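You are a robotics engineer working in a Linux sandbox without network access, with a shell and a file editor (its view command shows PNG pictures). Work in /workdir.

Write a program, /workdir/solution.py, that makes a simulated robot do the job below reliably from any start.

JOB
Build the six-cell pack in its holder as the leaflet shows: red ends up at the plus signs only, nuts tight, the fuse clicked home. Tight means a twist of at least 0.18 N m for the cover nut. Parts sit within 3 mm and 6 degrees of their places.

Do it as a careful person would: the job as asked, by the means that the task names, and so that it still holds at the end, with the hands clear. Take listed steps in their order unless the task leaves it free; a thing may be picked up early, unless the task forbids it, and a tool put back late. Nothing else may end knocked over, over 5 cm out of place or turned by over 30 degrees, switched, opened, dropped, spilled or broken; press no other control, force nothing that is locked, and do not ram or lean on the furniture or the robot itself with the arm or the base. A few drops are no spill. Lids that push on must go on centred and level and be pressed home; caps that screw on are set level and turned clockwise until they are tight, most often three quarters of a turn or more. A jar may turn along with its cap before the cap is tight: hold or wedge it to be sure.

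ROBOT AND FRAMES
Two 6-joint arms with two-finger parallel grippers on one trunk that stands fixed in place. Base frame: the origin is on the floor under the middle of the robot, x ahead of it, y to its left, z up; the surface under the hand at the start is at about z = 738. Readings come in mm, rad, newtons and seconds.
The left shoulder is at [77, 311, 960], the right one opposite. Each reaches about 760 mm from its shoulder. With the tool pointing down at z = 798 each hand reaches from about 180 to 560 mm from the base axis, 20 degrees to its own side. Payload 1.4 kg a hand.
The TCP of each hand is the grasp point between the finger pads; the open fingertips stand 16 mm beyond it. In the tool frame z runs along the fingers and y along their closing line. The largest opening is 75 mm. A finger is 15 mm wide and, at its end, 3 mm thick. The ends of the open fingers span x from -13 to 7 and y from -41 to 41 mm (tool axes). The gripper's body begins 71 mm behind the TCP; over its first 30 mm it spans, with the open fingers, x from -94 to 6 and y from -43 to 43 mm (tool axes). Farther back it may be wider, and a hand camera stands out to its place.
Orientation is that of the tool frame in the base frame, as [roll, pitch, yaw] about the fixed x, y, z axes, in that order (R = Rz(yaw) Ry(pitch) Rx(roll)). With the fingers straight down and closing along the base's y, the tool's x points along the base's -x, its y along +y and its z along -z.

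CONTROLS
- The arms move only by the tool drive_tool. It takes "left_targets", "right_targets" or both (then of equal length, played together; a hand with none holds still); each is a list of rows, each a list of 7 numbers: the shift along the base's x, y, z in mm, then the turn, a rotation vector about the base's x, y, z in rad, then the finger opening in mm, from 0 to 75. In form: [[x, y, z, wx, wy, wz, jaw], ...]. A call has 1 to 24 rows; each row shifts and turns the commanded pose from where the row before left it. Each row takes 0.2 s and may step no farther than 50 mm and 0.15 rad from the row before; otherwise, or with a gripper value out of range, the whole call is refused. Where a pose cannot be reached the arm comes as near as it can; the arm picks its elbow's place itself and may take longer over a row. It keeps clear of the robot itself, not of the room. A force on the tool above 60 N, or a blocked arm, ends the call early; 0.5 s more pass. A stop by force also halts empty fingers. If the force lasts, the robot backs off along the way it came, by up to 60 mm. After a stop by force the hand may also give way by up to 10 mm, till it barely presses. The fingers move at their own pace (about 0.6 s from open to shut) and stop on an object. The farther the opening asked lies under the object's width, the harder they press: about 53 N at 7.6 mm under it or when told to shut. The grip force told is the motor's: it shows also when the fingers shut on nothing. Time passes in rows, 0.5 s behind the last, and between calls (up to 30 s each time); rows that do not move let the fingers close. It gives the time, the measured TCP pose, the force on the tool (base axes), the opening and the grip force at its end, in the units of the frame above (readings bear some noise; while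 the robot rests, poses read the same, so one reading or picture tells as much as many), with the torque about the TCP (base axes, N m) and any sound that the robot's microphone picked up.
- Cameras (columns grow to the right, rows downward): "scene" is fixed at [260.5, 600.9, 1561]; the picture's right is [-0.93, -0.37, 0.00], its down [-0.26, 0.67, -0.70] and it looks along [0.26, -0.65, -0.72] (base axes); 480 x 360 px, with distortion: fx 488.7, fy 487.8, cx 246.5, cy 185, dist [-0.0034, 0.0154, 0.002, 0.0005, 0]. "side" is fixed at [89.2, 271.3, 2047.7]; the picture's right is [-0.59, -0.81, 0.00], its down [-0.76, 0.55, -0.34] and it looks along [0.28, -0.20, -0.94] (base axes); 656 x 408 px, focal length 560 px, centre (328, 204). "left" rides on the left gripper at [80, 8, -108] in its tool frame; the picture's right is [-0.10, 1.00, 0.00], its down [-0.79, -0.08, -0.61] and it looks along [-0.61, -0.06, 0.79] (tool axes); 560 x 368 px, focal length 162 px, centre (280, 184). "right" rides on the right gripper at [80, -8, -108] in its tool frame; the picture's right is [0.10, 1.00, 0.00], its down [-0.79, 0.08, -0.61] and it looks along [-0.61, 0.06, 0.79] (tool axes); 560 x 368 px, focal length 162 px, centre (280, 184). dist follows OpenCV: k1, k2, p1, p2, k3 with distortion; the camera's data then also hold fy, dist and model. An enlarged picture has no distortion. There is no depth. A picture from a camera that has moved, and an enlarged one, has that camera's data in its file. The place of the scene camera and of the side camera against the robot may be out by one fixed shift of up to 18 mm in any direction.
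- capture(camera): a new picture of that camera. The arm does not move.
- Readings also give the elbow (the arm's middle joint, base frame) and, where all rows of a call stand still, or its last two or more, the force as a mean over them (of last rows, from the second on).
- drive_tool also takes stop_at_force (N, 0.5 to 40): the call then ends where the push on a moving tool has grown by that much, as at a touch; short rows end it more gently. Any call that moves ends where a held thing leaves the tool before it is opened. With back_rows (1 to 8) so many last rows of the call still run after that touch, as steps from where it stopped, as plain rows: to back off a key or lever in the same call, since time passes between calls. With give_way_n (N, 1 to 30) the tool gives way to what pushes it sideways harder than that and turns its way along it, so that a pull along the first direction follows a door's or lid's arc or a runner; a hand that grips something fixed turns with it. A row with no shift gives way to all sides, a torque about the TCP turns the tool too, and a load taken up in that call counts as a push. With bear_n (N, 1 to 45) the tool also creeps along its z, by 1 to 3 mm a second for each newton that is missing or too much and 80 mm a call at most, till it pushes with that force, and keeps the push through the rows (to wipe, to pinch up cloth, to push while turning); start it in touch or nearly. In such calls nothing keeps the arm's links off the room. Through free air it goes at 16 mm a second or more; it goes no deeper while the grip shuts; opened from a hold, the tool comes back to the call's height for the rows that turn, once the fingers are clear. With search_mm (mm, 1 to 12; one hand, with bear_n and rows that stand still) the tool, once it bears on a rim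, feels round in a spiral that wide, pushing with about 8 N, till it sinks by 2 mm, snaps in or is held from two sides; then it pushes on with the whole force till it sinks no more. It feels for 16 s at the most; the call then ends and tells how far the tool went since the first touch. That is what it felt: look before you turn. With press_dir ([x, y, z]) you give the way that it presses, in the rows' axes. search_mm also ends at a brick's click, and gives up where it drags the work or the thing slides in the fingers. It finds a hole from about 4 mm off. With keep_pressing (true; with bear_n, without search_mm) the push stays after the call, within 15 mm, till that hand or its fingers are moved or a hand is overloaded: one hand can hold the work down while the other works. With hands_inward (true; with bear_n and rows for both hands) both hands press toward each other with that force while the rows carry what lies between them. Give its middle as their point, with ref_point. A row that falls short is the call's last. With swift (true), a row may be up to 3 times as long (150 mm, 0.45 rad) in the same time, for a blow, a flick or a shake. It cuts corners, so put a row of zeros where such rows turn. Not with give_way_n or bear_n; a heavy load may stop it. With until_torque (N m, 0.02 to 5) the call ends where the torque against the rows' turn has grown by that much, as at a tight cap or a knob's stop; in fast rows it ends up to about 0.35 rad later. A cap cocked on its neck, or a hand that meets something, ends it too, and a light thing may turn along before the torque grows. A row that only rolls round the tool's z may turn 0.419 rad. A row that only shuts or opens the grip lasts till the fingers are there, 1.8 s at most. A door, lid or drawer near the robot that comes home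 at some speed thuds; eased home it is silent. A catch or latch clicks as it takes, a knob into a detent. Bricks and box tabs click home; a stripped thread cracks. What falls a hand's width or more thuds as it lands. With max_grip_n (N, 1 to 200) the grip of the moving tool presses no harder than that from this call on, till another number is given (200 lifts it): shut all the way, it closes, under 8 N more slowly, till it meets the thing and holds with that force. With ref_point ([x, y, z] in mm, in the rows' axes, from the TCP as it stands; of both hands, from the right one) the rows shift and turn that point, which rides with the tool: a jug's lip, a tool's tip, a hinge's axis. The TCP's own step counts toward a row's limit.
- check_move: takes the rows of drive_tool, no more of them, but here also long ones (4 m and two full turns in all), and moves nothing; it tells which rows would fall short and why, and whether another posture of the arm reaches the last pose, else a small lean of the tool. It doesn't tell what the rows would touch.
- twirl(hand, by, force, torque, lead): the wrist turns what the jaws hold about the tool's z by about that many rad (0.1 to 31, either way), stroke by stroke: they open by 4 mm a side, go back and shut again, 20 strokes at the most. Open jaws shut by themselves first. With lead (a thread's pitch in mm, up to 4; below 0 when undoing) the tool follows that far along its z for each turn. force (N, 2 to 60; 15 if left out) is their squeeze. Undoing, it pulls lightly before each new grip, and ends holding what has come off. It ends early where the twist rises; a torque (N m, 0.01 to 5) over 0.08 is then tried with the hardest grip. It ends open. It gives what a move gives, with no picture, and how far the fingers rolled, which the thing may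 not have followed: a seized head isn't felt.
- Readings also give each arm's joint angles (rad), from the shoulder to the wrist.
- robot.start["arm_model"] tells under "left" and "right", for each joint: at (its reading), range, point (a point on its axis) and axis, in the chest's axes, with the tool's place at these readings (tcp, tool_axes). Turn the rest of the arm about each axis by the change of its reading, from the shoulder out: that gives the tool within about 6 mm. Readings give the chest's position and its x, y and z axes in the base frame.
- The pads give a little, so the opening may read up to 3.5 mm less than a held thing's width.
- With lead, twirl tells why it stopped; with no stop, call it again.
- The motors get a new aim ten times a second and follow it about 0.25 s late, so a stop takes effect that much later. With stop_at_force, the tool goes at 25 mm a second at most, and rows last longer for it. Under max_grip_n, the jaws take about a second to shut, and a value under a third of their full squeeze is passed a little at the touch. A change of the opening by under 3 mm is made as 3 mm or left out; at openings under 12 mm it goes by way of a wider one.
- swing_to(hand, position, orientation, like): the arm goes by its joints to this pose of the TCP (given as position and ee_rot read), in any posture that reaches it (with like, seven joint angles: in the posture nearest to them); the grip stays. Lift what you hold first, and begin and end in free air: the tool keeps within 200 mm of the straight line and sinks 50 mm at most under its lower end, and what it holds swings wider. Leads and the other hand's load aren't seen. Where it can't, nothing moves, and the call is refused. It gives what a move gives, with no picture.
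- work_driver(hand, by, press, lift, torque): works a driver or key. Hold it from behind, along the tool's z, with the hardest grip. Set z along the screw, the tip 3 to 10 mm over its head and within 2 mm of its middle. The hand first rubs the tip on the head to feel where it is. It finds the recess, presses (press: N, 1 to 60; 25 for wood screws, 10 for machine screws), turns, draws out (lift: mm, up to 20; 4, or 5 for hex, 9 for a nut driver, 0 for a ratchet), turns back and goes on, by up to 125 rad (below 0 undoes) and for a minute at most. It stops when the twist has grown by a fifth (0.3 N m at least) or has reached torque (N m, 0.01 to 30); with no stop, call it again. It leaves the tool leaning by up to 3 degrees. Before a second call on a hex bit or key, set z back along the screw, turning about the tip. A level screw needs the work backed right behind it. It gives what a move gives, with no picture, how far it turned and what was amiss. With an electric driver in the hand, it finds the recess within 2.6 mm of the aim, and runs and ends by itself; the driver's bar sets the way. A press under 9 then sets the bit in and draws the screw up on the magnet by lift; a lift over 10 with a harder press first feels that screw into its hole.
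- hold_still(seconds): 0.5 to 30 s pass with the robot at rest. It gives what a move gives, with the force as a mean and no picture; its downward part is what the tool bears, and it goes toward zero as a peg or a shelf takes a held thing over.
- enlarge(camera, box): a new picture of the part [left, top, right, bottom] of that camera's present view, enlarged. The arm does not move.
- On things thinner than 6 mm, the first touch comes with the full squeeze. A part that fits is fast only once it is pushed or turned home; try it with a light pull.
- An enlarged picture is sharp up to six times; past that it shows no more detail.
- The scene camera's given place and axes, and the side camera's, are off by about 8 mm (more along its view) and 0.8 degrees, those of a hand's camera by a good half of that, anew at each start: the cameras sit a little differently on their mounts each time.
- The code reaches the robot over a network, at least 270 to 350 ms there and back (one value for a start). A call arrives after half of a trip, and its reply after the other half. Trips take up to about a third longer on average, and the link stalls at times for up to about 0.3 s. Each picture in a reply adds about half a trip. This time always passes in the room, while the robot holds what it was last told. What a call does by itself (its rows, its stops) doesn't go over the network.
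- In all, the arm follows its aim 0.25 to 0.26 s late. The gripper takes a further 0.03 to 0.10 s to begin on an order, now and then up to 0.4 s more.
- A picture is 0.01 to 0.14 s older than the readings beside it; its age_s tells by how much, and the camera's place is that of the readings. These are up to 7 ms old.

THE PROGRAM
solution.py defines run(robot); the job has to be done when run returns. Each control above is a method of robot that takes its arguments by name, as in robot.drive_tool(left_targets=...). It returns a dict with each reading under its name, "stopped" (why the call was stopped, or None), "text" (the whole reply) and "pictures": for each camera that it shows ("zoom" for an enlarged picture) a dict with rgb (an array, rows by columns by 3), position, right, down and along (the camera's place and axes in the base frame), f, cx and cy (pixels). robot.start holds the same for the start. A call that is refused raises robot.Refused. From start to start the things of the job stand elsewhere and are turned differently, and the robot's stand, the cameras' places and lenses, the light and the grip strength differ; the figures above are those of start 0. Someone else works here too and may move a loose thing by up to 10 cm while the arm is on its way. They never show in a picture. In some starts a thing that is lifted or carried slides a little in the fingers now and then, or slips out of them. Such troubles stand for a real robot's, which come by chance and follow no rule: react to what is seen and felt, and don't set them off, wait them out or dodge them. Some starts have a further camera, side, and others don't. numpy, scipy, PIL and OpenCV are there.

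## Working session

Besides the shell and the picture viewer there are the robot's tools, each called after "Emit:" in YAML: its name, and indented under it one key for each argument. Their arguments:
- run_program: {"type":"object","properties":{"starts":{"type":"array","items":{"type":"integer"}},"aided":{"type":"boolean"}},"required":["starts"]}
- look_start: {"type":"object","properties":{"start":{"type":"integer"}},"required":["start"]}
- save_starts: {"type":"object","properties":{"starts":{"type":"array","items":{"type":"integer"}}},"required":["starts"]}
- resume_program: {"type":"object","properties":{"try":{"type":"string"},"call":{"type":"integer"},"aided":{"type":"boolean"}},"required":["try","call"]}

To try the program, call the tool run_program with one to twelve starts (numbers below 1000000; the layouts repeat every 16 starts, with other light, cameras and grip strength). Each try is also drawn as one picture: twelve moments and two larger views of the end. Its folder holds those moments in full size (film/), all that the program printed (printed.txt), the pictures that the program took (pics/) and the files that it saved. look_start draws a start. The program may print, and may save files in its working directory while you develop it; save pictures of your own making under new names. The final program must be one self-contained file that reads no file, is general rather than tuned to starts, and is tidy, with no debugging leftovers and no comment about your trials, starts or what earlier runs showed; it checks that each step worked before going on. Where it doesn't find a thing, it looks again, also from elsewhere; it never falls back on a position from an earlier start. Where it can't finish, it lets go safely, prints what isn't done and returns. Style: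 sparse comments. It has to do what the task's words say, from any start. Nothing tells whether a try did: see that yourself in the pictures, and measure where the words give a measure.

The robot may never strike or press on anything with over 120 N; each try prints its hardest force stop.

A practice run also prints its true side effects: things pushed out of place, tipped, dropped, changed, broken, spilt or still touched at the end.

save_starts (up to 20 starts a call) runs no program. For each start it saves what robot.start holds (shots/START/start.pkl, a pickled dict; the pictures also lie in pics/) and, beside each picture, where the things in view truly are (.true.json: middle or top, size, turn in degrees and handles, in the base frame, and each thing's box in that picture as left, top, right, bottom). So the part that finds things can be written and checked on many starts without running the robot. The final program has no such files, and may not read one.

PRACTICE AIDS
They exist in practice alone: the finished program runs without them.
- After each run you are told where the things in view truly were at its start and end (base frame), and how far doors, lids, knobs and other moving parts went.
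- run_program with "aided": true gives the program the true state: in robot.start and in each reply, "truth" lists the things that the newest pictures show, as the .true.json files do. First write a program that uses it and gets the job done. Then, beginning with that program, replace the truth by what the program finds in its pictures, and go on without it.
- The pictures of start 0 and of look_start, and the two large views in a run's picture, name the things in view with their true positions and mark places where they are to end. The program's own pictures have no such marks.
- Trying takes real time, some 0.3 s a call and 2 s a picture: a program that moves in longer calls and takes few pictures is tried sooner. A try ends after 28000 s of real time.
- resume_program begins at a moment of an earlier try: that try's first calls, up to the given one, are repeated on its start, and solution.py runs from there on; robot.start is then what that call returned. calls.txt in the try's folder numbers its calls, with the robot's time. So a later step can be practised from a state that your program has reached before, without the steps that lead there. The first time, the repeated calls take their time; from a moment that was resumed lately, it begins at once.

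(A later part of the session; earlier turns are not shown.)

```bash
cd /workdir && cat src/g_bench.py
```

```text
# ------------------------------------------------------ looking and handling

PARK = {hand: tool((250, 400 * s, 950), rad(10 * s), 0) for hand, s in SIDE.items()}
LOOKOUTS = [{hand: tool((x, y * s, z), rad(yaw * s), rad(tilt)) for hand, s in SIDE.items()}
            for x, y, z, yaw, tilt in ((300, 230, 1060, -10, 20), (400, 380, 1020, -35, 30), (420, 140, 1020, 0, 30))]
SPARE = 11.0

# swivel: how far askew the fingers come down, to turn the thing as they shut. then: the other hand's plan to take it over.
Plan = collections.namedtuple("Plan", "ease arm width grasp goal swivel start then", defaults=(0, None, None))


def around(points, margin):
    return np.vstack([points + margin * d for d in (*np.eye(3), *-np.eye(3))])


class Bench(Scene):
    """The moves that are the same for every part."""

    def __init__(self, robot):
        super().__init__()
        self.robot, self.arms = robot, [Arm(robot, hand) for hand in SIDE]
        self.tried = []

    def other(self, arm):
        return self.arms[arm is self.arms[0]]

    def cross(self, arm, T):
        """Up, across and down again."""
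        load = np.vstack([HAND, *([apply(arm.hold, arm.held.kind.hull.points)] if arm.held else [])])

        def raised(P):
            lifts = np.linspace(max(0, self.table + 150 - apply(P, load)[:, 2].min()), 0, 8)
            return next((L for h in lifts if leeway(arm.hand, L := shifted(P, EZ * h)) > 0.03), P)

        A, B = raised(arm.goal), raised(T)
        path = glide(arm.goal, A, 25) + [raised(P) for P in sweep(arm.hand, A, B, 36)] + glide(B, T, 25)
        arm.play(path, [NO_LOAD] * len(path))

    def park(self, arm):
        if norm(arm.goal - PARK[arm.hand]) > 40:
            self.cross(arm, PARK[arm.hand])

    def travel(self, arm, T):
        if not self.other(arm).held:
            self.park(self.other(arm))
        self.cross(arm, T)

    def overlook(self, lookout):
        for arm in sorted(self.arms, key=lambda a: a.goal[1, 3] * SIDE[a.hand]):
            self.cross(arm, lookout[arm.hand])
            arm.grip(75)
        return [arm.panorama() for arm in self.arms]

    def survey(self, views=None):
        """Finds all loose things, from further lookouts while any is lacking, and then with less and less to go by."""
        seen = [views or self.overlook(LOOKOUTS[0])]
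        self.loose = [thing for thing in self.loose if self.proof(seen[0], thing) > 0.6]
        self.take_stock(seen[0], 0.62)
        for lookout in LOOKOUTS[1:]:
            if any(map(self.lacking, STOCK)):
                seen.insert(0, self.overlook(lookout))
                self.take_stock(seen[0], 0.62)
        for (level, fallen), views in itertools.product(((0.54, False), (0.62, True), (0.5, True)), seen):
            self.take_stock(views, level, fallen)

    def get_bearings(self):
        """Finds the holder, learns the arms' errors on it, and finds the parts."""
        self.built, self.loose, calibration = [], [], Calibration(self.arms)
        for lookout in LOOKOUTS:
            views = self.overlook(lookout)
            for view in views:
                if pack := next(self.search([view], PACK, 0.6), None):
                    calibration.add(view, refine([view], PACK.shape, pack.T, spread(10, 3), self.scenery(view, pack.middle)))
            if calibration.holder is not None:
                break
        else:
            raise Setback("the holder is nowhere to be seen")
        for arm in self.arms:
            self.calibrate(arm, calibration)
        self.built = [Thing(PACK_HOLDER, calibration.holder), Thing(CELL_CASE, calibration.holder)]
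        self.table = calibration.holder[2, 3] - PLATE
        self.survey([view.arm.view(view.picture) for view in views])

    def calibrate(self, arm, calibration):
        arm.grip(30)
        view = arm.look(apply(arm.T, [(0, -25, 25), (0, 25, 25), (10, 0, -25), (-30, 0, -10)]))
        fit = locate(view, fingers(arm.width), [view.tool], spread(5, 0.6, view.tool, view.T), 14)
        if not fit.good:
            raise Setback(f"the {arm.hand} camera does not show the fingers")
        calibration.add(view, fit, on_hand=True)
        arm.jaw, side, sightings = 75.0, SIDE[arm.hand], 0
        for back, up, yaw, tilt in (150, 170, 0, 20), (30, 150, 35, 40), (20, 140, 80, 35), (130, 150, -50, 5), (30, 150, -35, 40):
            middle = calibration.holder[:3, 3]
            ahead = unit((middle - (60, 300 * side, 0)) * (1, 1, 0))
            poses = (tool(middle - (back + more) * ahead + up * EZ, heading(ahead) + rad(yaw * side) * (1 - more / 300), rad(tilt))
                     for more in range(0, 200, 20))
            if (T := next((P for P in poses if leeway(arm.hand, P) > 0.15), None)) is not None:
                self.travel(arm, T)
                view, fit = arm.look(apply(calibration.holder, corners_of(PACK.shape)), 12), Fit(calibration.holder)
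                for slack in 25, 8:
                    cov = spread(8, 3, fit.T, view.tool) + spread(5, 1)
                    fit = locate(view, PACK.shape, [fit.T], cov, slack, self.scenery(view, middle))
                if fit.score > 0.65:
                    calibration.add(view, fit)
                    sightings += 1
        if sightings < 2:
            raise Setback(f"the {arm.hand} camera does not show the holder")

    def ease(self, thing, arm, width, T):
        """A grasp counts for less each time that one like it has been tried."""
        tries = sum(a is arm and norm((P - T) * (60, 60, 60, 1)) < 25 for a, P in self.tried)
        return comfort(arm.hand, T, width + 7, self.rest(thing), self.table) * 0.7**tries

    def endings(self, thing, goals, swivels=(0,)):
        """Every grasp with which an arm can hold the thing at one of the goals. Square ones at its middle count most."""
        plans = []
        for arm, (width, G), swivel in itertools.product(self.arms, grasps(thing), swivels):
            if (wide := breadth(width, swivel)) < 67:
                ease, T = max(((self.ease(thing, arm, wide, swivelled(T @ G, swivel)), T) for T in goals), key=FIRST)
                merit = np.exp(-4 * abs(swivel) - abs(apply(G, PINCH)[0]) / 120)
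                plans.append(Plan(ease * merit, arm, width, G, T, swivel))
        return [p for p in plans if p.ease > 0]

    def deliveries(self, thing, goals):
        """The same and, as the board is long enough for two hands, the grasps that hold it out for the other to take."""
        endings, relays = self.endings(thing, goals), []
        for T in (flat((400, 0, self.table + 130), s * np.pi / 2) for s in BOTH if thing.kind is CONTACT_BOARD):
            def margin(plan):
                return (apply(T @ plan.grasp, HAND)[:, 1] * SIDE[plan.arm.hand]).min()

            takers = [(margin(plan), plan) for plan in sorted(endings, key=FIRST, reverse=True)]
            for first in self.endings(thing, [T]):
                need = 15 - margin(first)
                if then := next((plan for room, plan in takers if plan.arm is not first.arm and room > need), None):
                    relays.append(first._replace(ease=0.6 * min(first.ease, then.ease), then=then))
        return endings + relays

    def join(self, thing, endings):
        """The best of these grasps for the thing where it lies, or None."""
        best = None
        for plan in sorted(endings, key=FIRST, reverse=True):
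            if best and plan.ease + 0.2 * (plan.ease + 1.5) < best.ease:
                break
            for T in thing.alike:
                here = self.ease(thing, plan.arm, plan.width, T @ plan.grasp)
                ease = min(here, plan.ease) + 0.2 * (here + plan.ease)
                if here > 0 and (best is None or ease > best.ease):
                    best = plan._replace(ease=ease, start=T)
        return best

    def free_places(self, kind, face):
        yaws = range(0, 360, 30 * len(Thing(kind, face).alike))
        for x, y, yaw in itertools.product(range(290, 500, 50), range(-300, 301, 60), yaws):
            T = flat((x, y, self.table), rad(yaw)) @ face
            if all(kind.hull.gap(T, t.kind.hull, t.T, 31) > 30 for t in self.rest()):
                yield T

    def stopover(self, thing, goals):
        """A plan that sets the thing down where it can be taken up again for one of the goals, or None."""
        kind, best = thing.kind, None
        takings = self.endings(thing, thing.alike, (0,) if len(thing.alike) > 1 else rad((0, -12, 12, -24, 24)))
        if len(kind.turns) == 2 and not thing.upright:
            takings += [plan._replace(grasp=kind.turns[1] @ plan.grasp, goal=plan.goal @ kind.turns[1]) for plan in takings]
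        lying = max(kind.faces, key=lambda face: face[2, :3] @ thing.T[2, :3])
        for face in (kind.faces[0], lying)[lying is kind.faces[0]:]:
            trial = Thing(kind, face)
            endings = self.deliveries(trial, goals)
            onward = [self.join(Thing(kind, T), endings) for T in self.free_places(kind, face)]
            for second in sorted(filter(None, onward), key=FIRST, reverse=True)[:120]:
                if best and second.ease < best.ease + 0.02:
                    break
                trial.T = second.start
                first = self.join(trial, takings)
                if first and (best is None or first.ease > best.ease):
                    best = first._replace(ease=min(first.ease, second.ease))
            if best and best.ease > 0.7:
                break
        best = best or self.righting(thing, takings, lying)
        return best and best._replace(start=best.goal, goal=best.start)

    def righting(self, thing, takings, lying):
        """The grasp and the handy place with which an overturned thing comes part of the way up, or at least nearer."""
        for face in [*itertools.takewhile(lambda face: face is not lying, thing.kind.faces), lying]:
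            plans = [self.join(Thing(thing.kind, T), takings) for T in self.free_places(thing.kind, face)
                     if norm(T[:2, 3] - (390, 0)) < 135]
            if any(plans):
                return max(filter(None, plans), key=FIRST)._replace(ease=0.01)
        return None

    def sight(self, arm, thing, slack):
        """Looks closely at a loose thing."""
        kind, view = thing.kind, arm.look(around(thing.corners, slack))
        cov = on_table(thing.T, slack, 2.5, 4 if kind is PLUG_FUSE else 0.5, 0.1 if len(thing.alike) > 1 else 0.5 * slack, thing.fallen)
        others, ray = self.scenery(view, thing.middle, thing), unit(thing.middle - view.T[:3, 3])
        yaws, depths = (0,) if len(thing.alike) > 1 else rad((0, -4, 4)), (0,) if kind.small else (0, -6, 6)
        fit, T = locate(view, kind.shape, [thing.T], cov, slack, others), thing.T
        for _ in range(1 if kind.small else 2):
            guesses = [shifted(turned(T, EZ * yaw, thing.middle), ray * depth) for yaw in yaws for depth in depths]
            fit = max(fit, locate(view, kind.shape, guesses, cov, 4, others, 4), key=lambda f: f.score)
            T = fit.T
        if not fit.good:
            self.loose.remove(thing)
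            self.loose += itertools.islice(self.search([view], kind, 0.55), 1)
            raise Setback(f"the {kind.name} is not as it was seen")
        thing.T = fit.T
        if self.tell_apart([view], thing):
            raise Setback(f"the {kind.name} is the other way round")

    def sight_held(self, arm, slack=9):
        """Brings the held thing's pose in the fingers up to date."""
        thing = arm.held
        arm.check_grip()
        view = arm.look(around(apply(arm.T @ arm.hold, corners_of(thing.kind.shape)), slack))
        pinch, T = view.tool @ pose(PINCH), view.tool @ arm.hold
        others = self.scenery(view, pinch[:3, 3], thing)
        guesses = [turned(T, axis * rad(a), pinch[:3, 3]) for axis in (pinch[:3, 1], EZ)[:2 - thing.kind.round] for a in range(-24, 25, 8)]
        fit = locate(view, thing.kind.shape, [T], spread(2, 2, T, pinch), 4, others, 2)
        slid = locate(view, thing.kind.shape, guesses, spread((slack, 4, slack), (3, 5, 3), T, pinch), slack, others, 4)
        if slid.score > fit.score + 0.08 and slid.count > fit.count:
            fit = slid
        if not fit.good:
            raise Setback(f"the {thing.kind.name} is not in the fingers as it was taken")
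        arm.hold = inv(view.tool) @ fit.T

    def pick(self, thing, plan):
        arm, wide = plan.arm, breadth(plan.width, plan.swivel)
        G = inv(plan.start) @ swivelled(plan.start @ plan.grasp, plan.swivel)
        room, _ = clearance(plan.start @ G, wide + 7, self.rest(thing), self.table)
        thing.T, arm.jaw = plan.start, min(75.0, wide + min(20, room + 4))
        across = (thing.T @ G)[:3, 1]
        over = (EZ - across * across[2]) * (thing.corners[:, 2].max() + 12 - apply(thing.T @ G, TIP_CORNERS)[:, 2].min())
        self.travel(arm, shifted(thing.T @ G, over + 30 * EZ))
        self.tried.append((arm, thing.T @ G))
        self.sight(arm, thing, 16)
        arm.move(shifted(thing.T @ G, over), 10)
        arm.trim()
        self.sight(arm, thing, 4)
        arm.move(thing.T @ G, 8)
        arm.trim(1.2)
        if thing.kind is PLUG_FUSE:
            arm.shift(-3 * EZ)
        arm.held, arm.hold = thing, inv(swivelled(arm.T, -plan.swivel)) @ thing.T
        arm.grip(0)
        if not 0.55 * plan.width < arm.width < wide + 2:
            arm.let_go(SPARE)
            raise Setback(f"the fingers missed the {thing.kind.name}")
        if self.other(arm).held:
            self.other(arm).let_go(SPARE)
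            self.park(self.other(arm))
        arm.shift(40 * EZ, 10)
        self.sight_held(arm)

    def set_down(self, arm, T):
        self.travel(arm, shifted(T @ inv(arm.hold), 50 * EZ))
        with contextlib.suppress(Setback):
            self.sight_held(arm)
        P = T @ inv(arm.hold)
        arm.move(shifted(P, EZ * max(8, self.table + 12 - apply(P, WRIST.points)[:, 2].min())), 8)
        arm.trim()
        arm.shift(-10 * EZ, 4)
        arm.check_grip()
        arm.held.T, arm.held.fallen = T, False
        arm.let_go(SPARE)

    def fetch(self, kind, goals):
        """Picks up a part so that it can go to one of the goals, after setting it down elsewhere if need be."""
        for again in True, True, True, False:
            things = [t for t in self.loose if t.kind is kind]
            if not things:
                raise Setback(f"no {kind.name} is to be seen")
            ways = [(plan.ease, t, plan) for t in things if (plan := self.join(t, self.deliveries(t, goals)))]
            ease, thing, plan = max(ways, key=FIRST, default=(0, things[0], None))
            detour = again and ease < 1 and self.stopover(thing, goals)
            if detour and detour.ease > 1.5 * ease:
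                self.pick(thing, detour)
                self.set_down(detour.arm, detour.goal)
            elif plan:
                self.pick(thing, plan)
                if plan.then:
                    self.travel(plan.arm, plan.goal @ inv(plan.arm.hold))
                    self.pick(thing, plan.then._replace(start=plan.arm.T @ plan.arm.hold))
                return plan.then or plan
            else:
                break
        raise Setback(f"no hand can take the {kind.name} as it lies")

    def withdraw(self):
        """Puts down what the hands hold and parks them."""
        for arm in sorted(self.arms, key=lambda a: a.jaw, reverse=True):
            with contextlib.suppress(Stopped):
                if arm.held:
                    arm.shift(EZ, rows=5)
            if arm.held and arm.width > 5:
                thing, grasp = arm.held, inv(arm.hold)
                places = ((self.ease(thing, arm, arm.width, T @ grasp) / 3**rank, T)
                          for rank, face in enumerate(thing.kind.faces) for T in self.free_places(thing.kind, face))
                self.set_down(arm, max(places, key=FIRST)[1])
            elif arm.jaw == 0:
                arm.let_go(SPARE)
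            self.park(arm)
```

```bash
cd /workdir && cat src/h_job.py
```

```text
# ------------------------------------------------------------------ the job

BOARD_SEAT, COVER_SEAT = 74.4, 30.7
LID = COVER_SEAT + COVER_H
FUSE_SEAT = LID + SOCKET_H

LEAFLET = [(kind, (i * PITCH, j * PITCH / 2, CELL_SEAT))
           for kind, i, j in ((PLUS, 0, 1), (PLUS, -1, -1), (PLUS, 1, -1), (MINUS, -1, 1), (MINUS, 1, 1), (MINUS, 0, -1))]
LEAFLET += [(CONTACT_BOARD, (0, 0, BOARD_SEAT)), (PACK_COVER, (0, 0, COVER_SEAT)),
            (COVER_NUT, (POST, 0, LID)), (COVER_NUT, (-POST, 0, LID)), (PLUG_FUSE, (0, 0, FUSE_SEAT))]

# Heights of a part's origin over the plate: where it is clear of all, where it enters, where it may be let go
# if it sticks, where it is let go. play: how far off it may be as it enters. ends: how far from its middle it
# enters. push: the most that it is urged with (N).
Way = collections.namedtuple("Way", "clear mouth enough stop play ends push")
WAYS = {PLUS: Way(90, DECK, 23, 18, 2.5, 0, 1.2), MINUS: Way(90, DECK, 23, 18, 2.5, 0, 1.2),
        CONTACT_BOARD: Way(112, POST_TOP, BOARD_SEAT + 3, BOARD_SEAT, 1, POST, 1.2),
        PACK_COVER: Way(114, POST_TOP - 52, COVER_SEAT + 3, COVER_SEAT, 1, POST, 1.2),
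        COVER_NUT: Way(110, POST_TOP, 93, 90, 1.5, 0, 1.2),
        PLUG_FUSE: Way(124, FUSE_SEAT + 11.5, FUSE_SEAT + 12.3, FUSE_SEAT + 7.7, 1, 10, 3.6)}

# To press with shut fingers, and with a grip: their opening, the point of the tool that comes to the part's top,
# the yaws that will do, and the greatest force.
Push = collections.namedtuple("Push", "jaw point yaws most")
PUSHES = Push(0.0, np.array([5.5, 0, 16]), rad(np.arange(-60, 61, 15)), 26), Push(29 + SPARE, PINCH - 5 * EZ, [0], 44)


class Gauge:
    """Measures where the held part is against the pack, with the worker's camera and perhaps the other hand's."""

    def __init__(self, scene, seat, arm, *watchers):
        self.scene, self.seat, self.arm, self.drift = scene, seat, arm, np.eye(4)
        self.skews = {eye: (np.eye(4), ARM_DOUBT) for eye in (*watchers, arm)}
        self.read(8, afresh=True)

    def views(self, eye, afresh):
        part, (holder, case) = self.arm.held, self.scene.built[:2]
        if afresh or not part.kind.small:
            yield eye.look(np.vstack([part.corners, holder.corners, case.corners]), 4)
        if part.kind.small:
            yield eye.look(around(np.vstack([part.corners, Thing(part.kind, case.T @ self.seat).corners]), 8))

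    def read(self, slack=3, afresh=False):
        """Sets pose, the part's pose in the case's frame."""
        arm, part, case = self.arm, self.arm.held, self.scene.built[1]
        arm.check_grip()
        part.T = self.drift @ arm.T @ arm.hold
        estimates = [(inv(case.T) @ part.T, spread(slack, slack))]
        for eye, (skew, cov) in self.skews.items():
            hand = [] if eye is arm else [(fingers(arm.width), skew @ part.T @ inv(arm.hold), 1.5)]
            cov = cov + (spread(1.5, 0.2) if eye is arm else spread(0.3, 0.05))
            for i, view in enumerate(self.views(eye, afresh)):
                guess = view.tool @ arm.hold if eye is arm else skew @ part.T
                skew, cov = self.skews[eye] = self.scene.anchor(view, skew, cov, afresh and not i, hand)
            others = self.scene.scenery(view, part.middle, part, skew=skew) + hand
            for reach in slack, 12:
                fit = locate(view, part.kind.shape, [guess], spread(reach, (reach, reach, 0.1 if part.kind.round else reach)),
                             reach, others, 1 if reach < 4 else 3)
                if fit.good:
                    unsure = fit.cov(spread(10, 5)) + carried(cov, fit.T, skew @ case.T)
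                    estimates.append((inv(skew @ case.T) @ fit.T, unsure + spread(0.15, 0.1) + along(view, fit.T)))
                    arm.hold = inv(view.tool) @ fit.T if eye is arm else arm.hold
                    break
        if len(estimates) == 1:
            raise Setback(f"the {part.kind.name} is not to be seen in the fingers")
        self.pose = blend(estimates)
        part.T = case.T @ self.pose
        self.drift = part.T @ inv(arm.T @ arm.hold)


def along(view, T):
    """Covariance for how poorly one picture tells a distance."""
    ray = np.r_[apply(inv(T), view.T[:3, 3]), 0, 0, 0]
    return 0.005**2 * np.outer(ray, ray)


class Job(Bench):
    @property
    def case(self):
        return self.built[1]

    def skew(self, arm, doubted=None):
        """How far this arm's reckoning is off at the pack."""
        view = arm.look(np.vstack([t.corners for t in self.built]), 4)
        return self.anchor(view, np.eye(4), ARM_DOUBT, True, doubted=doubted)[0]

    def rise(self, arm, thing, seat, level=0.95):
        """Measures a part that sits in the pack, and gives its height over its seat."""
        skew, kind = self.skew(arm, thing), thing.kind
        home, most = flat((*thing.T[:2, 3], seat + self.case.T[2, 3]), heading(thing.T[:3, 0])), WAYS[kind].enough - seat
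        guesses = [skew @ home @ resting(h, 0, cocked) for h in np.arange(0, most + 2, 4)
                   for cocked in ((0, -10, 10) if kind is PLUG_FUSE else (0,))]
        view = arm.look(np.vstack([around(Thing(kind, T).corners, 3) for T in guesses]))
        lean, others = 3 if kind in (PLUS, MINUS, PLUG_FUSE) else 1, self.scenery(view, thing.middle, thing, skew=skew)
        fit = locate(view, kind.shape, guesses, spread((0.5, 0.5, 4), (lean, lean, 0.5)), 5, others, 6)
        off = (inv(skew @ home) @ fit.T)[:3, 3]
        sure = fit.good and fit.score + agreement(view, kind.shape, fit.T, others) > level
        if not sure or norm(off[:2]) > 3 or not -2.5 < off[2] < most + 3:
            raise Setback(f"the {kind.name} is not in its place")
        thing.T = inv(skew) @ fit.T if kind in (PLUS, MINUS, CONTACT_BOARD) else shifted(home, off[2] * EZ)
        return off[2]

    def feed(self, gauge, way, aside):
        """Lowers the held part into its place in small steps, by sight. False if it sticks."""
        arm, part, stalls, last = gauge.arm, gauge.arm.held, 0, np.inf
        for _ in range(24):
            height = gauge.pose[2, 3] + way.ends * abs(gauge.pose[2, 0])
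            over, off = height - way.mouth, norm((gauge.pose - gauge.seat)[:2, 3] - aside)
            drop = np.clip(0.6 * over + 0.5, 0.5, 20) * (off < 6)
            if over < -2.5 or over < 2.5 * way.play and off < way.play - 1:
                drop = min(height - way.stop, 16)
            if over < 1 and height > last - 0.4:
                stalls, drop = stalls + 1, 0.5
            elif over < -2.5:
                stalls = min(stalls, 1)
            last = height
            if height < way.stop + 2 or stalls > (3 if height < way.enough else 5) or arm.T[2, 3] - arm.goal[2, 3] > 14:
                break
            if stalls > 3:
                arm.wiggle(1.5 * stalls - 3.5)
            else:
                xy = gauge.pose[:2, 3] if part.kind.round and over < -6 else gauge.seat[:2, 3] + aside
                want = self.case.T @ pose((*xy, gauge.pose[2, 3] - drop), gauge.seat[:3, :3])
                if part.kind.round:
                    want = pose(want[:3, 3], rot(between(part.T[:3, 2], EZ)) @ part.T[:3, :3])
                arm.move(want @ inv(part.T) @ arm.goal, 4, wrench(-EZ * way.push * stalls / 3, part.T[:3, 3] - arm.T[:3, 3]))
            gauge.read()
        return height < way.enough and off < 2.5 * way.play + 1

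    def plug(self, arm, point, travel, most):
        """Pushes the gripped fuse, at a point in the tool's frame, on into its socket."""
        arm.shift(EZ * (arm.T[2, 3] - travel - arm.goal[2, 3]), 4)
        arm.bear(apply(arm.goal, point), travel, most)

    def engage(self, gauge):
        """Pushes the held fuse in until it snaps, or is deep enough to stand by itself. False if it stays out."""
        for most in 20, 26, 35:
            self.plug(gauge.arm, gauge.arm.hold[:3, 3], gauge.pose[2, 3] - FUSE_SEAT, most)
            if gauge.arm.snapped:
                return True
            gauge.read()
            *aside, gap = (gauge.pose - gauge.seat)[:3, 3]
            if norm(aside) > 3.5 or not 6.5 < gap < 10.3:
                break
        return norm(aside) < 3.5 and gap < 7.5

    def watchers(self, arm, x):
        """Brings the other hand's camera up, if there is a place for it."""
        other = self.other(arm)
        P = vantage(other, arm, arm.goal, apply(self.case.T, (x, 0, 92)),
                    np.vstack([self.built[0].corners, apply(arm.goal @ arm.hold, arm.held.kind.hull.points[::20])]))
        if P is None:
            return []
        other.jaw = 75.0
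        self.cross(other, P)
        return [other]

    def insert(self, kind, x, y):
        """Fetches a part, feeds it into its place and lets go. Gives the arm, which is left over the part."""
        way, watchers = WAYS[kind], []
        lowest = FUSE_SEAT if kind is PLUG_FUSE else way.stop
        plan = self.fetch(kind, [self.case.T @ pose((x, y, lowest)) @ S for S in kind.turns])
        arm, part, seat = plan.arm, plan.arm.held, inv(self.case.T) @ plan.goal
        self.travel(arm, shifted(plan.goal, EZ * (way.clear - lowest)) @ inv(arm.hold))
        for again, aside in enumerate(np.array([(0, 0), (0, 0), (0.7, 0.7), (-0.7, -0.7), (0.7, -0.7), (-0.7, 0.7)])):
            if not watchers and (again or way.play < 2):
                watchers = self.watchers(arm, x)
            arm.settle()
            self.sight_held(arm)
            gauge = Gauge(self, seat, arm, *watchers)
            if kind is PLUG_FUSE:
                aside = aside + (inv(self.case.T) @ self.part(PACK_COVER).T)[:2, 3]
            if self.feed(gauge, way, aside) and (kind is not PLUG_FUSE or self.engage(gauge)):
                break
            arm.shift(EZ * (arm.T[2, 3] - arm.goal[2, 3] + 8 + max(0, way.mouth - gauge.pose[2, 3])), 4, load=NO_LOAD)
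        else:
            raise Setback(f"the {kind.name} does not go in")
        arm.shift(0 * EZ, load=NO_LOAD)
        arm.let_go(SPARE - 2)
        part.T = self.case.T @ seat
        self.loose.remove(part)
        self.built.append(part)
        return arm

    def part(self, kind):
        return next(t for t in reversed(self.built) if t.kind is kind)

    def hover(self, part):
        """Brings a hand over a part in the pack. Gives the arm and the pose at which it would touch or grip its top."""
        def touching(yaw, tilt):
            return tool((*part.middle[:2], part.corners[:, 2].max()), yaw, tilt) @ pose(-push.point)

        push, square = PUSHES[part.kind is PLUG_FUSE], wrap(heading(self.case.T[:3, 1]), np.pi)
        _, arm, yaw, tilt = max(((min(0.8, self.ease(part, arm, push.jaw, touching(square + yaw, tilt))) - tilt - 0.2 * abs(yaw),
                                  arm, square + yaw, tilt)
                                 for arm in self.arms for yaw in push.yaws for tilt in TILTS[TILTS > 0.1]), key=FIRST)
        arm.jaw = max(arm.jaw, push.jaw + SPARE)
        self.travel(arm, shifted(touching(yaw, tilt), (51 - push.point[2]) * EZ))
        return arm, functools.partial(touching, yaw, tilt)

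    def press(self, part, seat):
        """Presses a part down; the fuse is gripped, so that it stays straight until it snaps in. Gives the arm."""
        arm, touching = self.hover(part)
        travel, push = self.rise(arm, part, seat), PUSHES[part.kind is PLUG_FUSE]
        arm.jaw, over = push.jaw, (24 - push.point[2]) * EZ
        arm.move(shifted(self.skew(arm) @ touching(), over), 5)
        arm.trim(1.2)
        arm.shift(-over, 3)
        if push.jaw:
            arm.trim(1.2)
            arm.grip(0)
            self.plug(arm, push.point, travel, push.most)
            arm.grip(push.jaw)
        else:
            arm.bear(apply(arm.goal, push.point), travel, push.most)
        arm.shift(over + 27 * EZ, 8)
        arm.grip(50)
        return arm

    def stroke(self, nut):
        """The arm, and the poses of the longest clockwise stroke that it can make round a nut."""
        axis, best = apply(self.case.T, (*apply(inv(self.case.T), nut.middle)[:2], LID + 3)), (0, None, None)
        for arm, tilt in itertools.product(self.arms, rad((20, 25, 30, 35, 40, 45))):
            P = tool(axis, 0, tilt) @ pose(-PINCH)
            P = shifted(P, EZ * (axis[2] - apply(P, TIP_CORNERS)[:, 2].min()))
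            ring = [turned(P, EZ * yaw, axis) for yaw in rad(np.arange(150, -151, -6))]
            for easy, poses in itertools.groupby(ring, lambda T: self.ease(nut, arm, 18, T) > 0.3):
                poses = list(poses)
                cut = max(0, len(poses) - 24)
                if easy and (worth := min(len(poses), 26) - 20 * tilt + 20) > best[0]:
                    best = worth, arm, poses[cut // 2:][:24]
        if best[1] is None:
            raise Setback("no hand can turn the nut")
        return best[1:]

    def tighten(self, nut):
        """Runs a nut down, stroke by stroke, until it sits on the lid and resists."""
        arm, stroke = self.stroke(nut)
        stroke, lead = [inv(self.case.T) @ T for T in stroke], 0.8 * (len(stroke) - 1) / 60
        arm.jaw = 18 + SPARE
        self.travel(arm, shifted(self.case.T @ stroke[0], 25 * EZ))
        firm, idle = 0, 0
        for _ in range(18):
            gap = self.rise(arm, nut, LID)
            if firm > 1 and gap < min(0.9 + 0.4 * firm, 2.5):
                return arm.shift(45 * EZ, 10)
            path = list(self.skew(arm) @ self.case.T @ stroke)
            arm.move(path[0], 5)
            arm.trim(1.2)
            idle += gap < 1
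            for _ in range(int(np.clip(gap / lead, 1, 5))):
                arm.grip(0)
                try:
                    arm.play(path[1:], [wrench(-1.5 * (gap > 4.5) * EZ)] * len(path), until_torque=0.3 if idle < 7 else 0.21)
                    firm = 0
                except Stopped as stop:
                    firm += "torque" in str(stop)
                arm.grip(18 + SPARE)
                done = min(range(len(path)), key=lambda i: norm(rotvec(inv(path[i]) @ arm.T)))
                arm.play(path[done::-1], [NO_LOAD] * len(path))
                if firm > 1:
                    break
        raise Setback("the nut does not come tight")

    def finish(self, arm, part, seat):
        """Sees a part home."""
        if part.kind is COVER_NUT:
            return self.tighten(part)
        for last in False, False, True:
            gap, snapped = self.rise(arm, part, seat), any(a.snapped for a in self.arms)
            if gap < 1.5 + snapped and (snapped or last or part.kind is not PLUG_FUSE):
                return
            if not last:
                arm = self.press(part, seat)
        raise Setback(f"the {part.kind.name} does not go home")

    def recover(self, n, kind, place):
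        """Empties the hands and looks at everything anew. The part in hand may have dropped into its place."""
        self.withdraw()
        self.built[n:] = [Thing(kind, self.case.T @ pose(place))]
        try:
            self.rise(self.hover(self.built[n])[0], self.built[n], place[2], level=1.3)
        except Setback:
            self.built.pop()
        self.survey()
        if sum(t.kind is kind for t in self.rest()) > STOCK[kind]:
            del self.built[n:]

    def step(self, n, kind, place):
        self.tried = []
        for arm in self.arms:
            arm.snapped = False
        for attempt in range(8):
            try:
                if attempt:
                    self.recover(n, kind, place)
                arm = self.insert(kind, *place[:2]) if len(self.built) <= n else self.hover(self.built[n])[0]
                return self.finish(arm, self.built[n], place[2])
            except (Setback, self.robot.Refused) as trouble:
                print(f"{kind.name}: {trouble}")
        raise Setback(f"the {kind.name} could not be fitted")


def run(robot):
    job, done = Job(robot), 0
    try:
        try:
            job.get_bearings()
        except Setback:
            job.get_bearings()
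        for kind, place in LEAFLET:
            job.step(done + 2, kind, place)
            done += 1
    except (Setback, robot.Refused) as trouble:
        print(f"Stopping: {trouble}.")
    for _ in range(2):
        with contextlib.suppress(Setback, robot.Refused):
            job.withdraw()
    print("Not done: " + ", ".join(kind.name for kind, _ in LEAFLET[done:]) if LEAFLET[done:] else "The pack is built.")
```

```bash
cd /workdir; cat src/d_arm.py; cat dev/lg.py dev/g.py dev/eng.py
```

```text
# ------------------------------------------------------------------ one arm

STIFFNESS = np.array([80.0, 80.0, 80.0, 10.0, 10.0, 10.0])
DROOP = np.array([1, 1.01, 1, 0.993, 1, 1])
NO_LOAD = np.zeros(6)


class Setback(Exception):
    """A step did not come off."""


class Stopped(Setback):
    """A move was ended early."""


def glide(A, B, step, least=1):
    """Poses along the straight way from A to B, at most step (mm) apart."""
    shift, turn = B[:3, 3] - A[:3, 3], rotvec(B @ inv(A))
    n = max(least, int(max(norm(shift), 280 * norm(turn)) / step) + 1)
    return [pose(A[:3, 3] + t * shift, rot(t * turn) @ A[:3, :3]) for t in np.arange(1, n + 1) / n]


def sweep(hand, A, B, step):
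    """The same with the joints turning evenly, easing in and out."""
    qa, qb = joints(hand, A), joints(hand, B)
    for n in itertools.count(1):
        path = [forward(hand, qa + (qb - qa) * (1 - np.cos(t)) / 2) for t in np.linspace(0, np.pi, n + 1)]
        if all(len(glide(a, b, step)) == 1 for a, b in itertools.pairwise(path)):
            return path[1:]


def wrench(force, arm=(0, 0, 0), torque=(0, 0, 0)):
    """A load for the tool to exert: a force that acts at arm (mm) from it, and a torque."""
    return np.r_[force, np.cross(arm, force) / 1000 + torque]


class Arm:
    """Works in true poses: the offsets of the joints and of the camera's mount are learnt from pictures.

    The joints are springs, so a load is exerted by aiming each of them that much beyond the goal.
    """

    def __init__(self, robot, hand):
        self.robot, self.hand, self.reply = robot, hand, robot.start
        self.lens = robot.start["pictures"][hand]
        self.errors, self.jaw, self.held, self.hold = np.zeros(12), 75.0, None, None
        self.snapped, self.grey = False, None
        self.relax()
        self.mount = inv(self.T) @ camera_pose(self.lens)

    def read(self, name):
        return np.array(self.reply[f"{self.hand}_{name}"], float)

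    @property
    def reading(self):
        return pose(self.read("position"), Rotation.from_euler("xyz", self.read("ee_rot")).as_matrix())

    @property
    def T(self):
        return forward(self.hand, DROOP * joints(self.hand, self.reading) + self.errors[:6])

    @property
    def eye(self):
        """The camera in the tool frame."""
        return self.mount @ twist(self.errors[6:])

    @property
    def width(self):
        return float(self.read("width"))

    def relax(self):
        self.aim, self.goal, self.sag, self.load = self.reading, self.T, np.zeros(6), NO_LOAD

    def play(self, path, loads=None, **options):
        """Drives through the poses, with a load for each, on top of the held thing's weight."""
        rows, aim, borne = [], self.aim, wrench(EZ * (self.held.kind.weight if self.held else 0))
        for T, load in zip(path, loads or [self.load] * len(path)):
            q = joints(self.hand, T)
            if q is None:
                raise Setback("a place is out of reach")
            q = (q - self.errors[:6]) / DROOP + self.sag + levers(self.hand, q) @ (load + borne) / STIFFNESS
            for step in glide(aim, forward(self.hand, np.clip(q, Q_LOW, Q_HIGH)), 41):
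                rows.append([*(step[:3, 3] - aim[:3, 3]), *rotvec(step @ inv(aim)), self.jaw])
                aim = step
        for i in range(0, len(rows), 24):
            self.send(rows[i:i + 24], **options)
        self.aim, self.goal, self.load = aim, T, load

    def send(self, rows, **options):
        self.reply = self.robot.drive_tool(**{f"{self.hand}_targets": np.array(rows, float).tolist()}, **options)
        self.snapped |= bool(re.search("heard:.*(snap|click)", self.reply["text"]))
        if self.reply["stopped"] or "out of reach" in self.reply["text"]:
            self.relax()
            raise Stopped(self.reply["stopped"] or f"the {self.hand} arm fell short")

    def move(self, T, step=20, load=None, rows=1, **options):
        """Straight to a pose, the load changing evenly on the way."""
        path = glide(self.goal, T, step, rows)
        loads = np.linspace(self.load, self.load if load is None else load, len(path) + 1)[1:]
        self.play(path, list(loads), **options)

    def shift(self, d, step=20, **options):
        self.move(shifted(self.goal, d), step, **options)

    def wiggle(self, radius):
        t = np.linspace(0, 1, 24)
        spiral = radius * np.sin(np.pi * t**1.6) * np.exp(6j * np.pi * t)
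        self.play([shifted(self.goal, (z.real, z.imag, 0)) for z in spiral])

    def bear(self, point, travel, most):
        """Pushes down at a point, harder and harder, until something snaps or the tool has gone farther than it should."""
        lever = point - self.goal[:3, 3]
        with contextlib.suppress(Stopped):
            for force in np.arange(2, most + 1, 3):
                self.shift(0 * EZ, load=wrench(-force * EZ, lever), rows=5)
                if self.snapped or norm((self.goal - self.T)[:3, 3]) > travel + 5 + 0.35 * force:
                    break
        self.shift(0 * EZ, load=NO_LOAD, rows=8)

    def settle(self):
        """Takes the place where the tool has come to rest as its goal."""
        self.sag = np.clip(self.sag + joints(self.hand, self.goal) - joints(self.hand, self.T), -0.02, 0.02)
        self.goal = self.T

    def trim(self, within=1.5, tries=3):
        """Takes up what the soft joints leave between the tool and its goal."""
        goal = self.goal
        for _ in range(tries):
            miss = untwist(inv(goal) @ self.T)
            if max(norm(miss[:3]), 100 * norm(miss[3:])) < within:
                break
            self.settle()
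            self.move(goal)

    def grip(self, jaw):
        self.jaw = min(jaw, 75.0)
        if abs(self.width - self.jaw) > 1:
            self.send([[0] * 6 + [self.jaw]])

    def check_grip(self):
        if self.held is None or self.width < 5:
            self.held = None
            raise Setback("the part has slipped out of the fingers")

    def let_go(self, spare):
        self.grip(self.width + spare + 1)
        self.held = None
        self.shift(45 * EZ, 12, load=NO_LOAD)

    def look(self, points, pad=3):
        """An enlarged picture that holds these points, as far as the camera can see them."""
        whole = View(self.lens, self.T @ self.eye)
        uv = np.clip(whole.project(points), 0, whole.size)
        size = whole.size * np.clip(((np.ptp(uv, axis=0) + 2 * pad) / whole.size).max(), 1 / 6, 1)
        corner = np.clip((uv.min(0) + uv.max(0) - size) / 2, 0, whole.size - size)
        return self.zoom(np.r_[corner, corner + size])

    def zoom(self, frame):
        return self.view(self.robot.enlarge(camera=self.hand, box=np.rint(frame).astype(int).tolist())["pictures"]["zoom"])

    def panorama(self):
        """All that the camera sees below the fingers, put together from six enlarged pictures."""
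        whole, slots = View(self.lens, None), []
        for row, column in itertools.product(range(2), range(3)):
            corner = whole.size * (column, row)
            tile = self.zoom(np.r_[corner, corner + whole.size] / 3)
            scale = 3 * whole.f / tile.f
            warp = np.c_[np.diag(scale), 3 * whole.centre + 1 - corner - scale * tile.centre]
            slots.append(cv2.warpAffine(tile.rgb, warp, whole.size, borderMode=cv2.BORDER_REPLICATE))
        rgb = np.vstack([np.hstack(slots[:3]), np.hstack(slots[3:])])
        self.grey = tone(np.median(rgb[::8, ::8], axis=(0, 1)))
        return self.view({**tile.picture, "rgb": rgb, **{key: 3 * self.lens[key] for key in ("f", "cx", "cy")}})

    def view(self, picture):
        q = DROOP * joints(self.hand, camera_pose(picture) @ inv(self.mount))
        return View(picture, forward(self.hand, q + self.errors[:6]) @ self.eye, self, q)


class Calibration:
    """Solves for both arms' errors and the holder's pose from sightings of the holder and the fingers."""
    SIGMA = np.r_[[0.04] * 6, [4.0] * 3, [0.01] * 3]

    def __init__(self, arms):
        self.arms, self.sightings, self.holder = arms, [], None

    def add(self, view, fit, on_hand=False):
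        slack = spread(0.4, 0.5) if on_hand else spread(0.7, 0.1, fit.T, view.tool)
        self.sightings.append((view.arm, None if on_hand else view.q, inv(fit.T) @ view.T,
                               inv(np.linalg.cholesky(2 * fit.cov() + slack))))
        if self.holder is None and not on_hand:
            self.holder = flat(fit.T[:3, 3], heading(fit.T[:3, 0]))
        start = np.r_[np.zeros(4), *(a.errors for a in self.arms)]
        best = least_squares(self.misfit, start, method="lm", x_scale="jac", ftol=1e-2).x
        for a, errors in zip(self.arms, best[4:].reshape(-1, 12)):
            a.goal = forward(a.hand, joints(a.hand, a.goal) + (errors - a.errors)[:6])
            a.errors = errors
        if self.holder is not None:
            self.holder = self.holder @ flat(best[:3], best[3])

    def misfit(self, v):
        errors = dict(zip(self.arms, v[4:].reshape(-1, 12)))
        rest = [v[:4] / (100, 100, 100, 1), *(e / self.SIGMA for e in errors.values())]
        for arm, q, camera, whiten in self.sightings:
            eye = arm.mount @ twist(errors[arm][6:])
            if q is not None:
                eye = inv(self.holder @ flat(v[:3], v[3])) @ forward(arm.hand, q + errors[arm][:6]) @ eye
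            miss = whiten @ untwist(camera @ inv(eye))
            rest.append(miss / (1 + (miss / 4) ** 2) ** 0.2)
        return np.concatenate(rest)
"""lg.py RUN.START [from to] [-v] : compact log. no range = overview"""
import sys,glob,re
a=[x for x in sys.argv[1:] if x[0]!='-']; v='-v' in sys.argv
for d in sorted(glob.glob(f'/workdir/runs/{a[0].replace(".","_start")}'+('' if '.' in a[0] else '_*'))):
    L=open(d+'/log.txt').read().split('\n'); n=0; print('==',d[14:])
    if len(a)==1:
        out=''
        for l in L:
            if m:=re.match(r'(?:#|  @)(\d+)',l): n=int(m[1])
            if m:=re.match(r'STEP (\d+) call (\d+)',l): out+=f' |{m[1]}@{m[2]}'
            elif l.startswith('STOPOVER'): out+=' via'+'-'*('None' in l)
            elif m:=re.match(r'PICK .* (l|r)\w+ ease (\S+) .* t(\S+) to .* t(\S+)',l): out+=f' {m[1]}{float(m[2]):.1f}'
            elif l.startswith('>>'): out+=f'\n   {n} '+l[:150]+'\n'
            elif 'NOTE' in l and 'torque' not in l and 'held thing left' not in l: out+=f'\n   '+l.strip()[:130]+'\n'
            elif l.startswith(('calls','Traceback')) or 'Error' in l: out+=' '+l
        print(out.replace('\n\n','\n')); continue
    for l in L:
        if m:=re.match(r'(?:#|  @)(\d+)',l): n=int(m[1])
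        if not int(a[1])<=n<=int(a[2]): continue
        m=re.search(r' s(\d\.\d+) n(\d+)',l)
        if not v and m and ('anchor' in l or 'read<' in l) and (float(m[1])>0.5 or 'anchor' in l and m[2]=='0'): continue
        if not v: l=re.sub(r' hold .*| M\[.*?\]|<\w+| \d+\.\ds$','',l) if 'tighten' not in l else l
        print(re.sub(r' +',' ',l).replace('[ ','[').replace('. ',' ').replace('.]',']').replace(' ]',']')[:190])
"""g.py RUN.START from to : gauge trace, one short item per step"""
import sys,glob,re
d=glob.glob(f'/workdir/runs/{sys.argv[1].replace(".","_start")}')[0]; a,b=map(int,sys.argv[2:4]); n=0; out=''; ex=''
for l in open(d+'/log.txt'):
    if m:=re.match(r'(?:#|  @)(\d+)',l): n=int(m[1])
    if not a<=n<=b: continue
    if l.startswith(('PICK','>>')): out+='\n'+l
    if m:=re.match(r'#\d+ (.) (cross<watchers|insert|wiggle).*? (\[.*\] y\S+ t\S+)',l): out+=f'{m[2]} {m[3] if "cross" in m[2] else ""}\n' if m[2]!='wiggle' else 'W'
    if m:=re.search(r'miss\[(.*?)\] F\[(.*?)\]',l): ex='m'+','.join(f'{float(x):.0f}' for x in m[1].split())+' F'+m[2].split()[2]+(' L'+re.search(r"load': -(\S+)}",l)[1] if "load'" in l else '')
    if m:=re.search(r'read<\S+ \S+ s(\S+) n(\d+)',l): ex+=f' {m[1][1:]}/{m[2]}'
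    if m:=re.match(r'   GAUGE \[(.*?)\] \[(.*?)\]',l): out+=f'{n} '+' '.join(m[1].split())+' ('+' '.join(f'{float(x):.0f}' for x in m[2].split())+f') {ex}\n'; ex=''
print(out.replace('-0,','0,').replace('-0 ','0 ').replace('-0)','0)'))
"""eng.py RUN : fuse pushes in hand"""
import sys,glob,re
for d in sorted(glob.glob(f'/workdir/runs/{sys.argv[1]}_*')):
    g=None; out=d[-7:]; 
    for l in open(d+'/log.txt'):
        if m:=re.match(r'   GAUGE \[(.*?)\] \[(.*?)\]',l):
            g=','.join(m[1].split())+' ('+','.join(f'{float(x):.0f}' for x in m[2].split())+')'
            if out.endswith('>'): out+=' '+g
        m=re.search(r'miss\[(.*?)\]',l); z=m and m[1].split()[2]
        if 'plug<engage' in l: out+=f'\n  {l.split()[0]} {g} z{z}'
        elif 'bear<plug n8' in l and 'z' in out[-6:]: out+=f' {last}N z{z} >'
        elif 'bear<plug n8' in l: out+=f' press {last}N'
        elif 'bear<plug' in l: last=re.search(r"load': -(\d+)",l)[1]
        elif 'heard' in l and g: out+=' '+l.split(':')[1].strip().upper()
        elif 'RISE fuse' in l: out+=' rise '+l.split()[-1]
        elif l.startswith('>> fuse'): out+=' '+l[8:].strip()
    print(out.replace('-0,','0,').replace('-0)','0)'))
```

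```bash
cd /workdir && grep -n -i "stop\|STEP\|NOTE" runs/036_start45/log.txt | grep -v torque | cut -c1-220 | tail -20; python dev/eng.py 036 | cut -c1-200
```

```text
365:#189 l insert<step n1 [521.7  62.4 827. ] y-40 t51 miss[ 0.6 -0.5  1. ] F[-1 -1  1] M[0.02 0.02 0.06] w19.8/59 
374:STEP 5 call 193 t=291/92 cpu 29
450:#227 l insert<step n1 [498.2  83.4 828.9] y-40 t40 miss[-1.6 -1.1 -0.4] F[-5  1  0] M[ 0.01 -0.15  0.07] w19.8/58 
459:STEP 6 call 231 t=337/92 cpu 32
460:STOPOVER right ease 1.59 w49.0 sw0 x0 from [ 462.2 -236.3  752. ] y29 t20 to [ 337.8 -176.3  752.2] y-60 t20 2.4s
583:#293 l insert<step n1 [509.9  81.5 832.2] y-85 t30 miss[2.1 0.7 2.5] F[1 0 0] M[0.   0.03 0.06] w48.0/58 
592:STEP 7 call 297 t=442/415 cpu 43
593:STOPOVER left ease 1.30 w10.5 sw0 x0 from [628.1  68.5 803.9] y-64 t45 to [ 336.5 -173.9  803.7] y-60 t45 2.8s
708:#346 l insert<step n1 [512.5  84.8 843.7] y-85 t46 miss[-0.3  0.2  1.2] F[-1  0 -1] M[ 0.03 -0.03  0.03] w9.9/60 
717:STEP 8 call 350 t=508/476 cpu 51
831:#393 l insert<step n1 [513.7  38.9 857. ] y-69 t35 miss[-1.9  1.3 -6.4] F[-3  1 -2] M[-0.13 -0.04 -0.03] w15.9/59 
1015:STEP 9 call 503 t=836/570 cpu 64
1090:#537 r insert<step n1 [503.1 120.5 855.1] y50 t41 miss[ 0.5  0.7 -4.8] F[2 2 0] M[-0.13  0.05 -0.06] w16.8/59 
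1242:STEP 10 call 638 t=1156/898 cpu 73
1243:STOPOVER left ease 0.59 w31.7 sw-12 x-5 from [444.1  76.7 755.4] y43 t23 to [329.7 118.3 755.5] y-30 t10 6.1s
1254:   NOTE 646 stopped in row 1 (left hand): the force on the tool passed its limit at 60 N (the readings are from after the stop); the commanded pose is now the measured one
1255:>> fuse: stopped in row 1 (left hand): the force on the tool passed its limit at 60 N (the readings are from after the stop); the commanded pose is now the measured one
1284:STOPOVER left ease 1.60 w29 sw0 x0 from [289.5 -56.2 751. ] y-151 t5 to [291.9 176.7 751.8] y-60 t5 2.4s
1428:   NOTE 747 heard: snap
1431:#749 l insert<step n1 [497.8  75.6 856.3] y4 t62 miss[2.3 1.7 1. ] F[1 0 0] M[ 0.04 -0.02  0.03] w27.9/59 
start32
  #705 -2.2,-0.4,107.8 (0,0,1) z9.3 20N z10.5 > -2.3,-0.5,106.6 (0,0,0)
  #716 -2.3,-0.5,106.6 (0,0,0) z9.4 26N z5.3 > -1.9,-1.1,102.4 (-2,-1,0) rise 7.1 rise 6.28 SNAP press 26N rise 1.36
start35
  #680 0.7,0.1,106. (0,-1,2) z8.3 SNAP press 20N rise 2.85 rise 1.35 press 2N rise 1.11
start38
  #697 0.7,-0.8,106.5 (0,1,-1) z6.5 SNAP press 8N rise 2.26
start39
  #663 -1.6,-0.1,106.5 (-1,0,0) z6.6 SNAP press 14N rise 2.11
start41
  #709 -1.5,-0.6,105.2 (-1,0,-1) z7.2 SNAP press 20N rise 2.01
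start43
  #704 -1.9,0.6,106.5 (0,0,0) z9.2 20N z6.6 > -2.2,-0.,102.7 (1,0,0) rise 5.92 rise 7.25 SNAP press 26N rise 1.96
start44
  #688 -0.5,-1.9,106.5 (-1,0,0) z7.1 20N z5.7 > -1.1,-1.8,102.6 (0,0,-1) rise 5.41 rise 4.26 SNAP press 17N rise 0.94
start45 stopped in row 1 (left hand): the force on the tool passed its limit at 60 N (the readings are from after the stop); the commanded pose is now the measured one
  #743 -0.7,0.6,105.8 (0,0,0) z5. SNAP press 11N rise 0.88
start46 the fuse is not as it was seen
  #868 -0.6,-0.,107.1 (0,0,1) z9.3 20N z7.6 > -1.4,0.2,103.4 (0,0,-1) rise 6.69 rise 5.63 SNAP press 35N rise 0.54
start47
  #733 -1.2,-0.4,106.7 (0,0,0) z7.3 SNAP press 20N rise 0.75
start49
  #723 0.6,-0.9,106.6 (0,0,1) z9.1 SNAP press 20N rise 1.45Traceback (most recent call last):
  File "/workdir/dev/eng.py", line 13, in <module>
    elif 'bear<plug' in l: last=re.search(r"load': -(\d+)",l)[1]
                                ~~~~~~~~~~~~~~~~~~~~~~~~~~~~~^^^
TypeError: 'NoneType' object is not subscriptable
```

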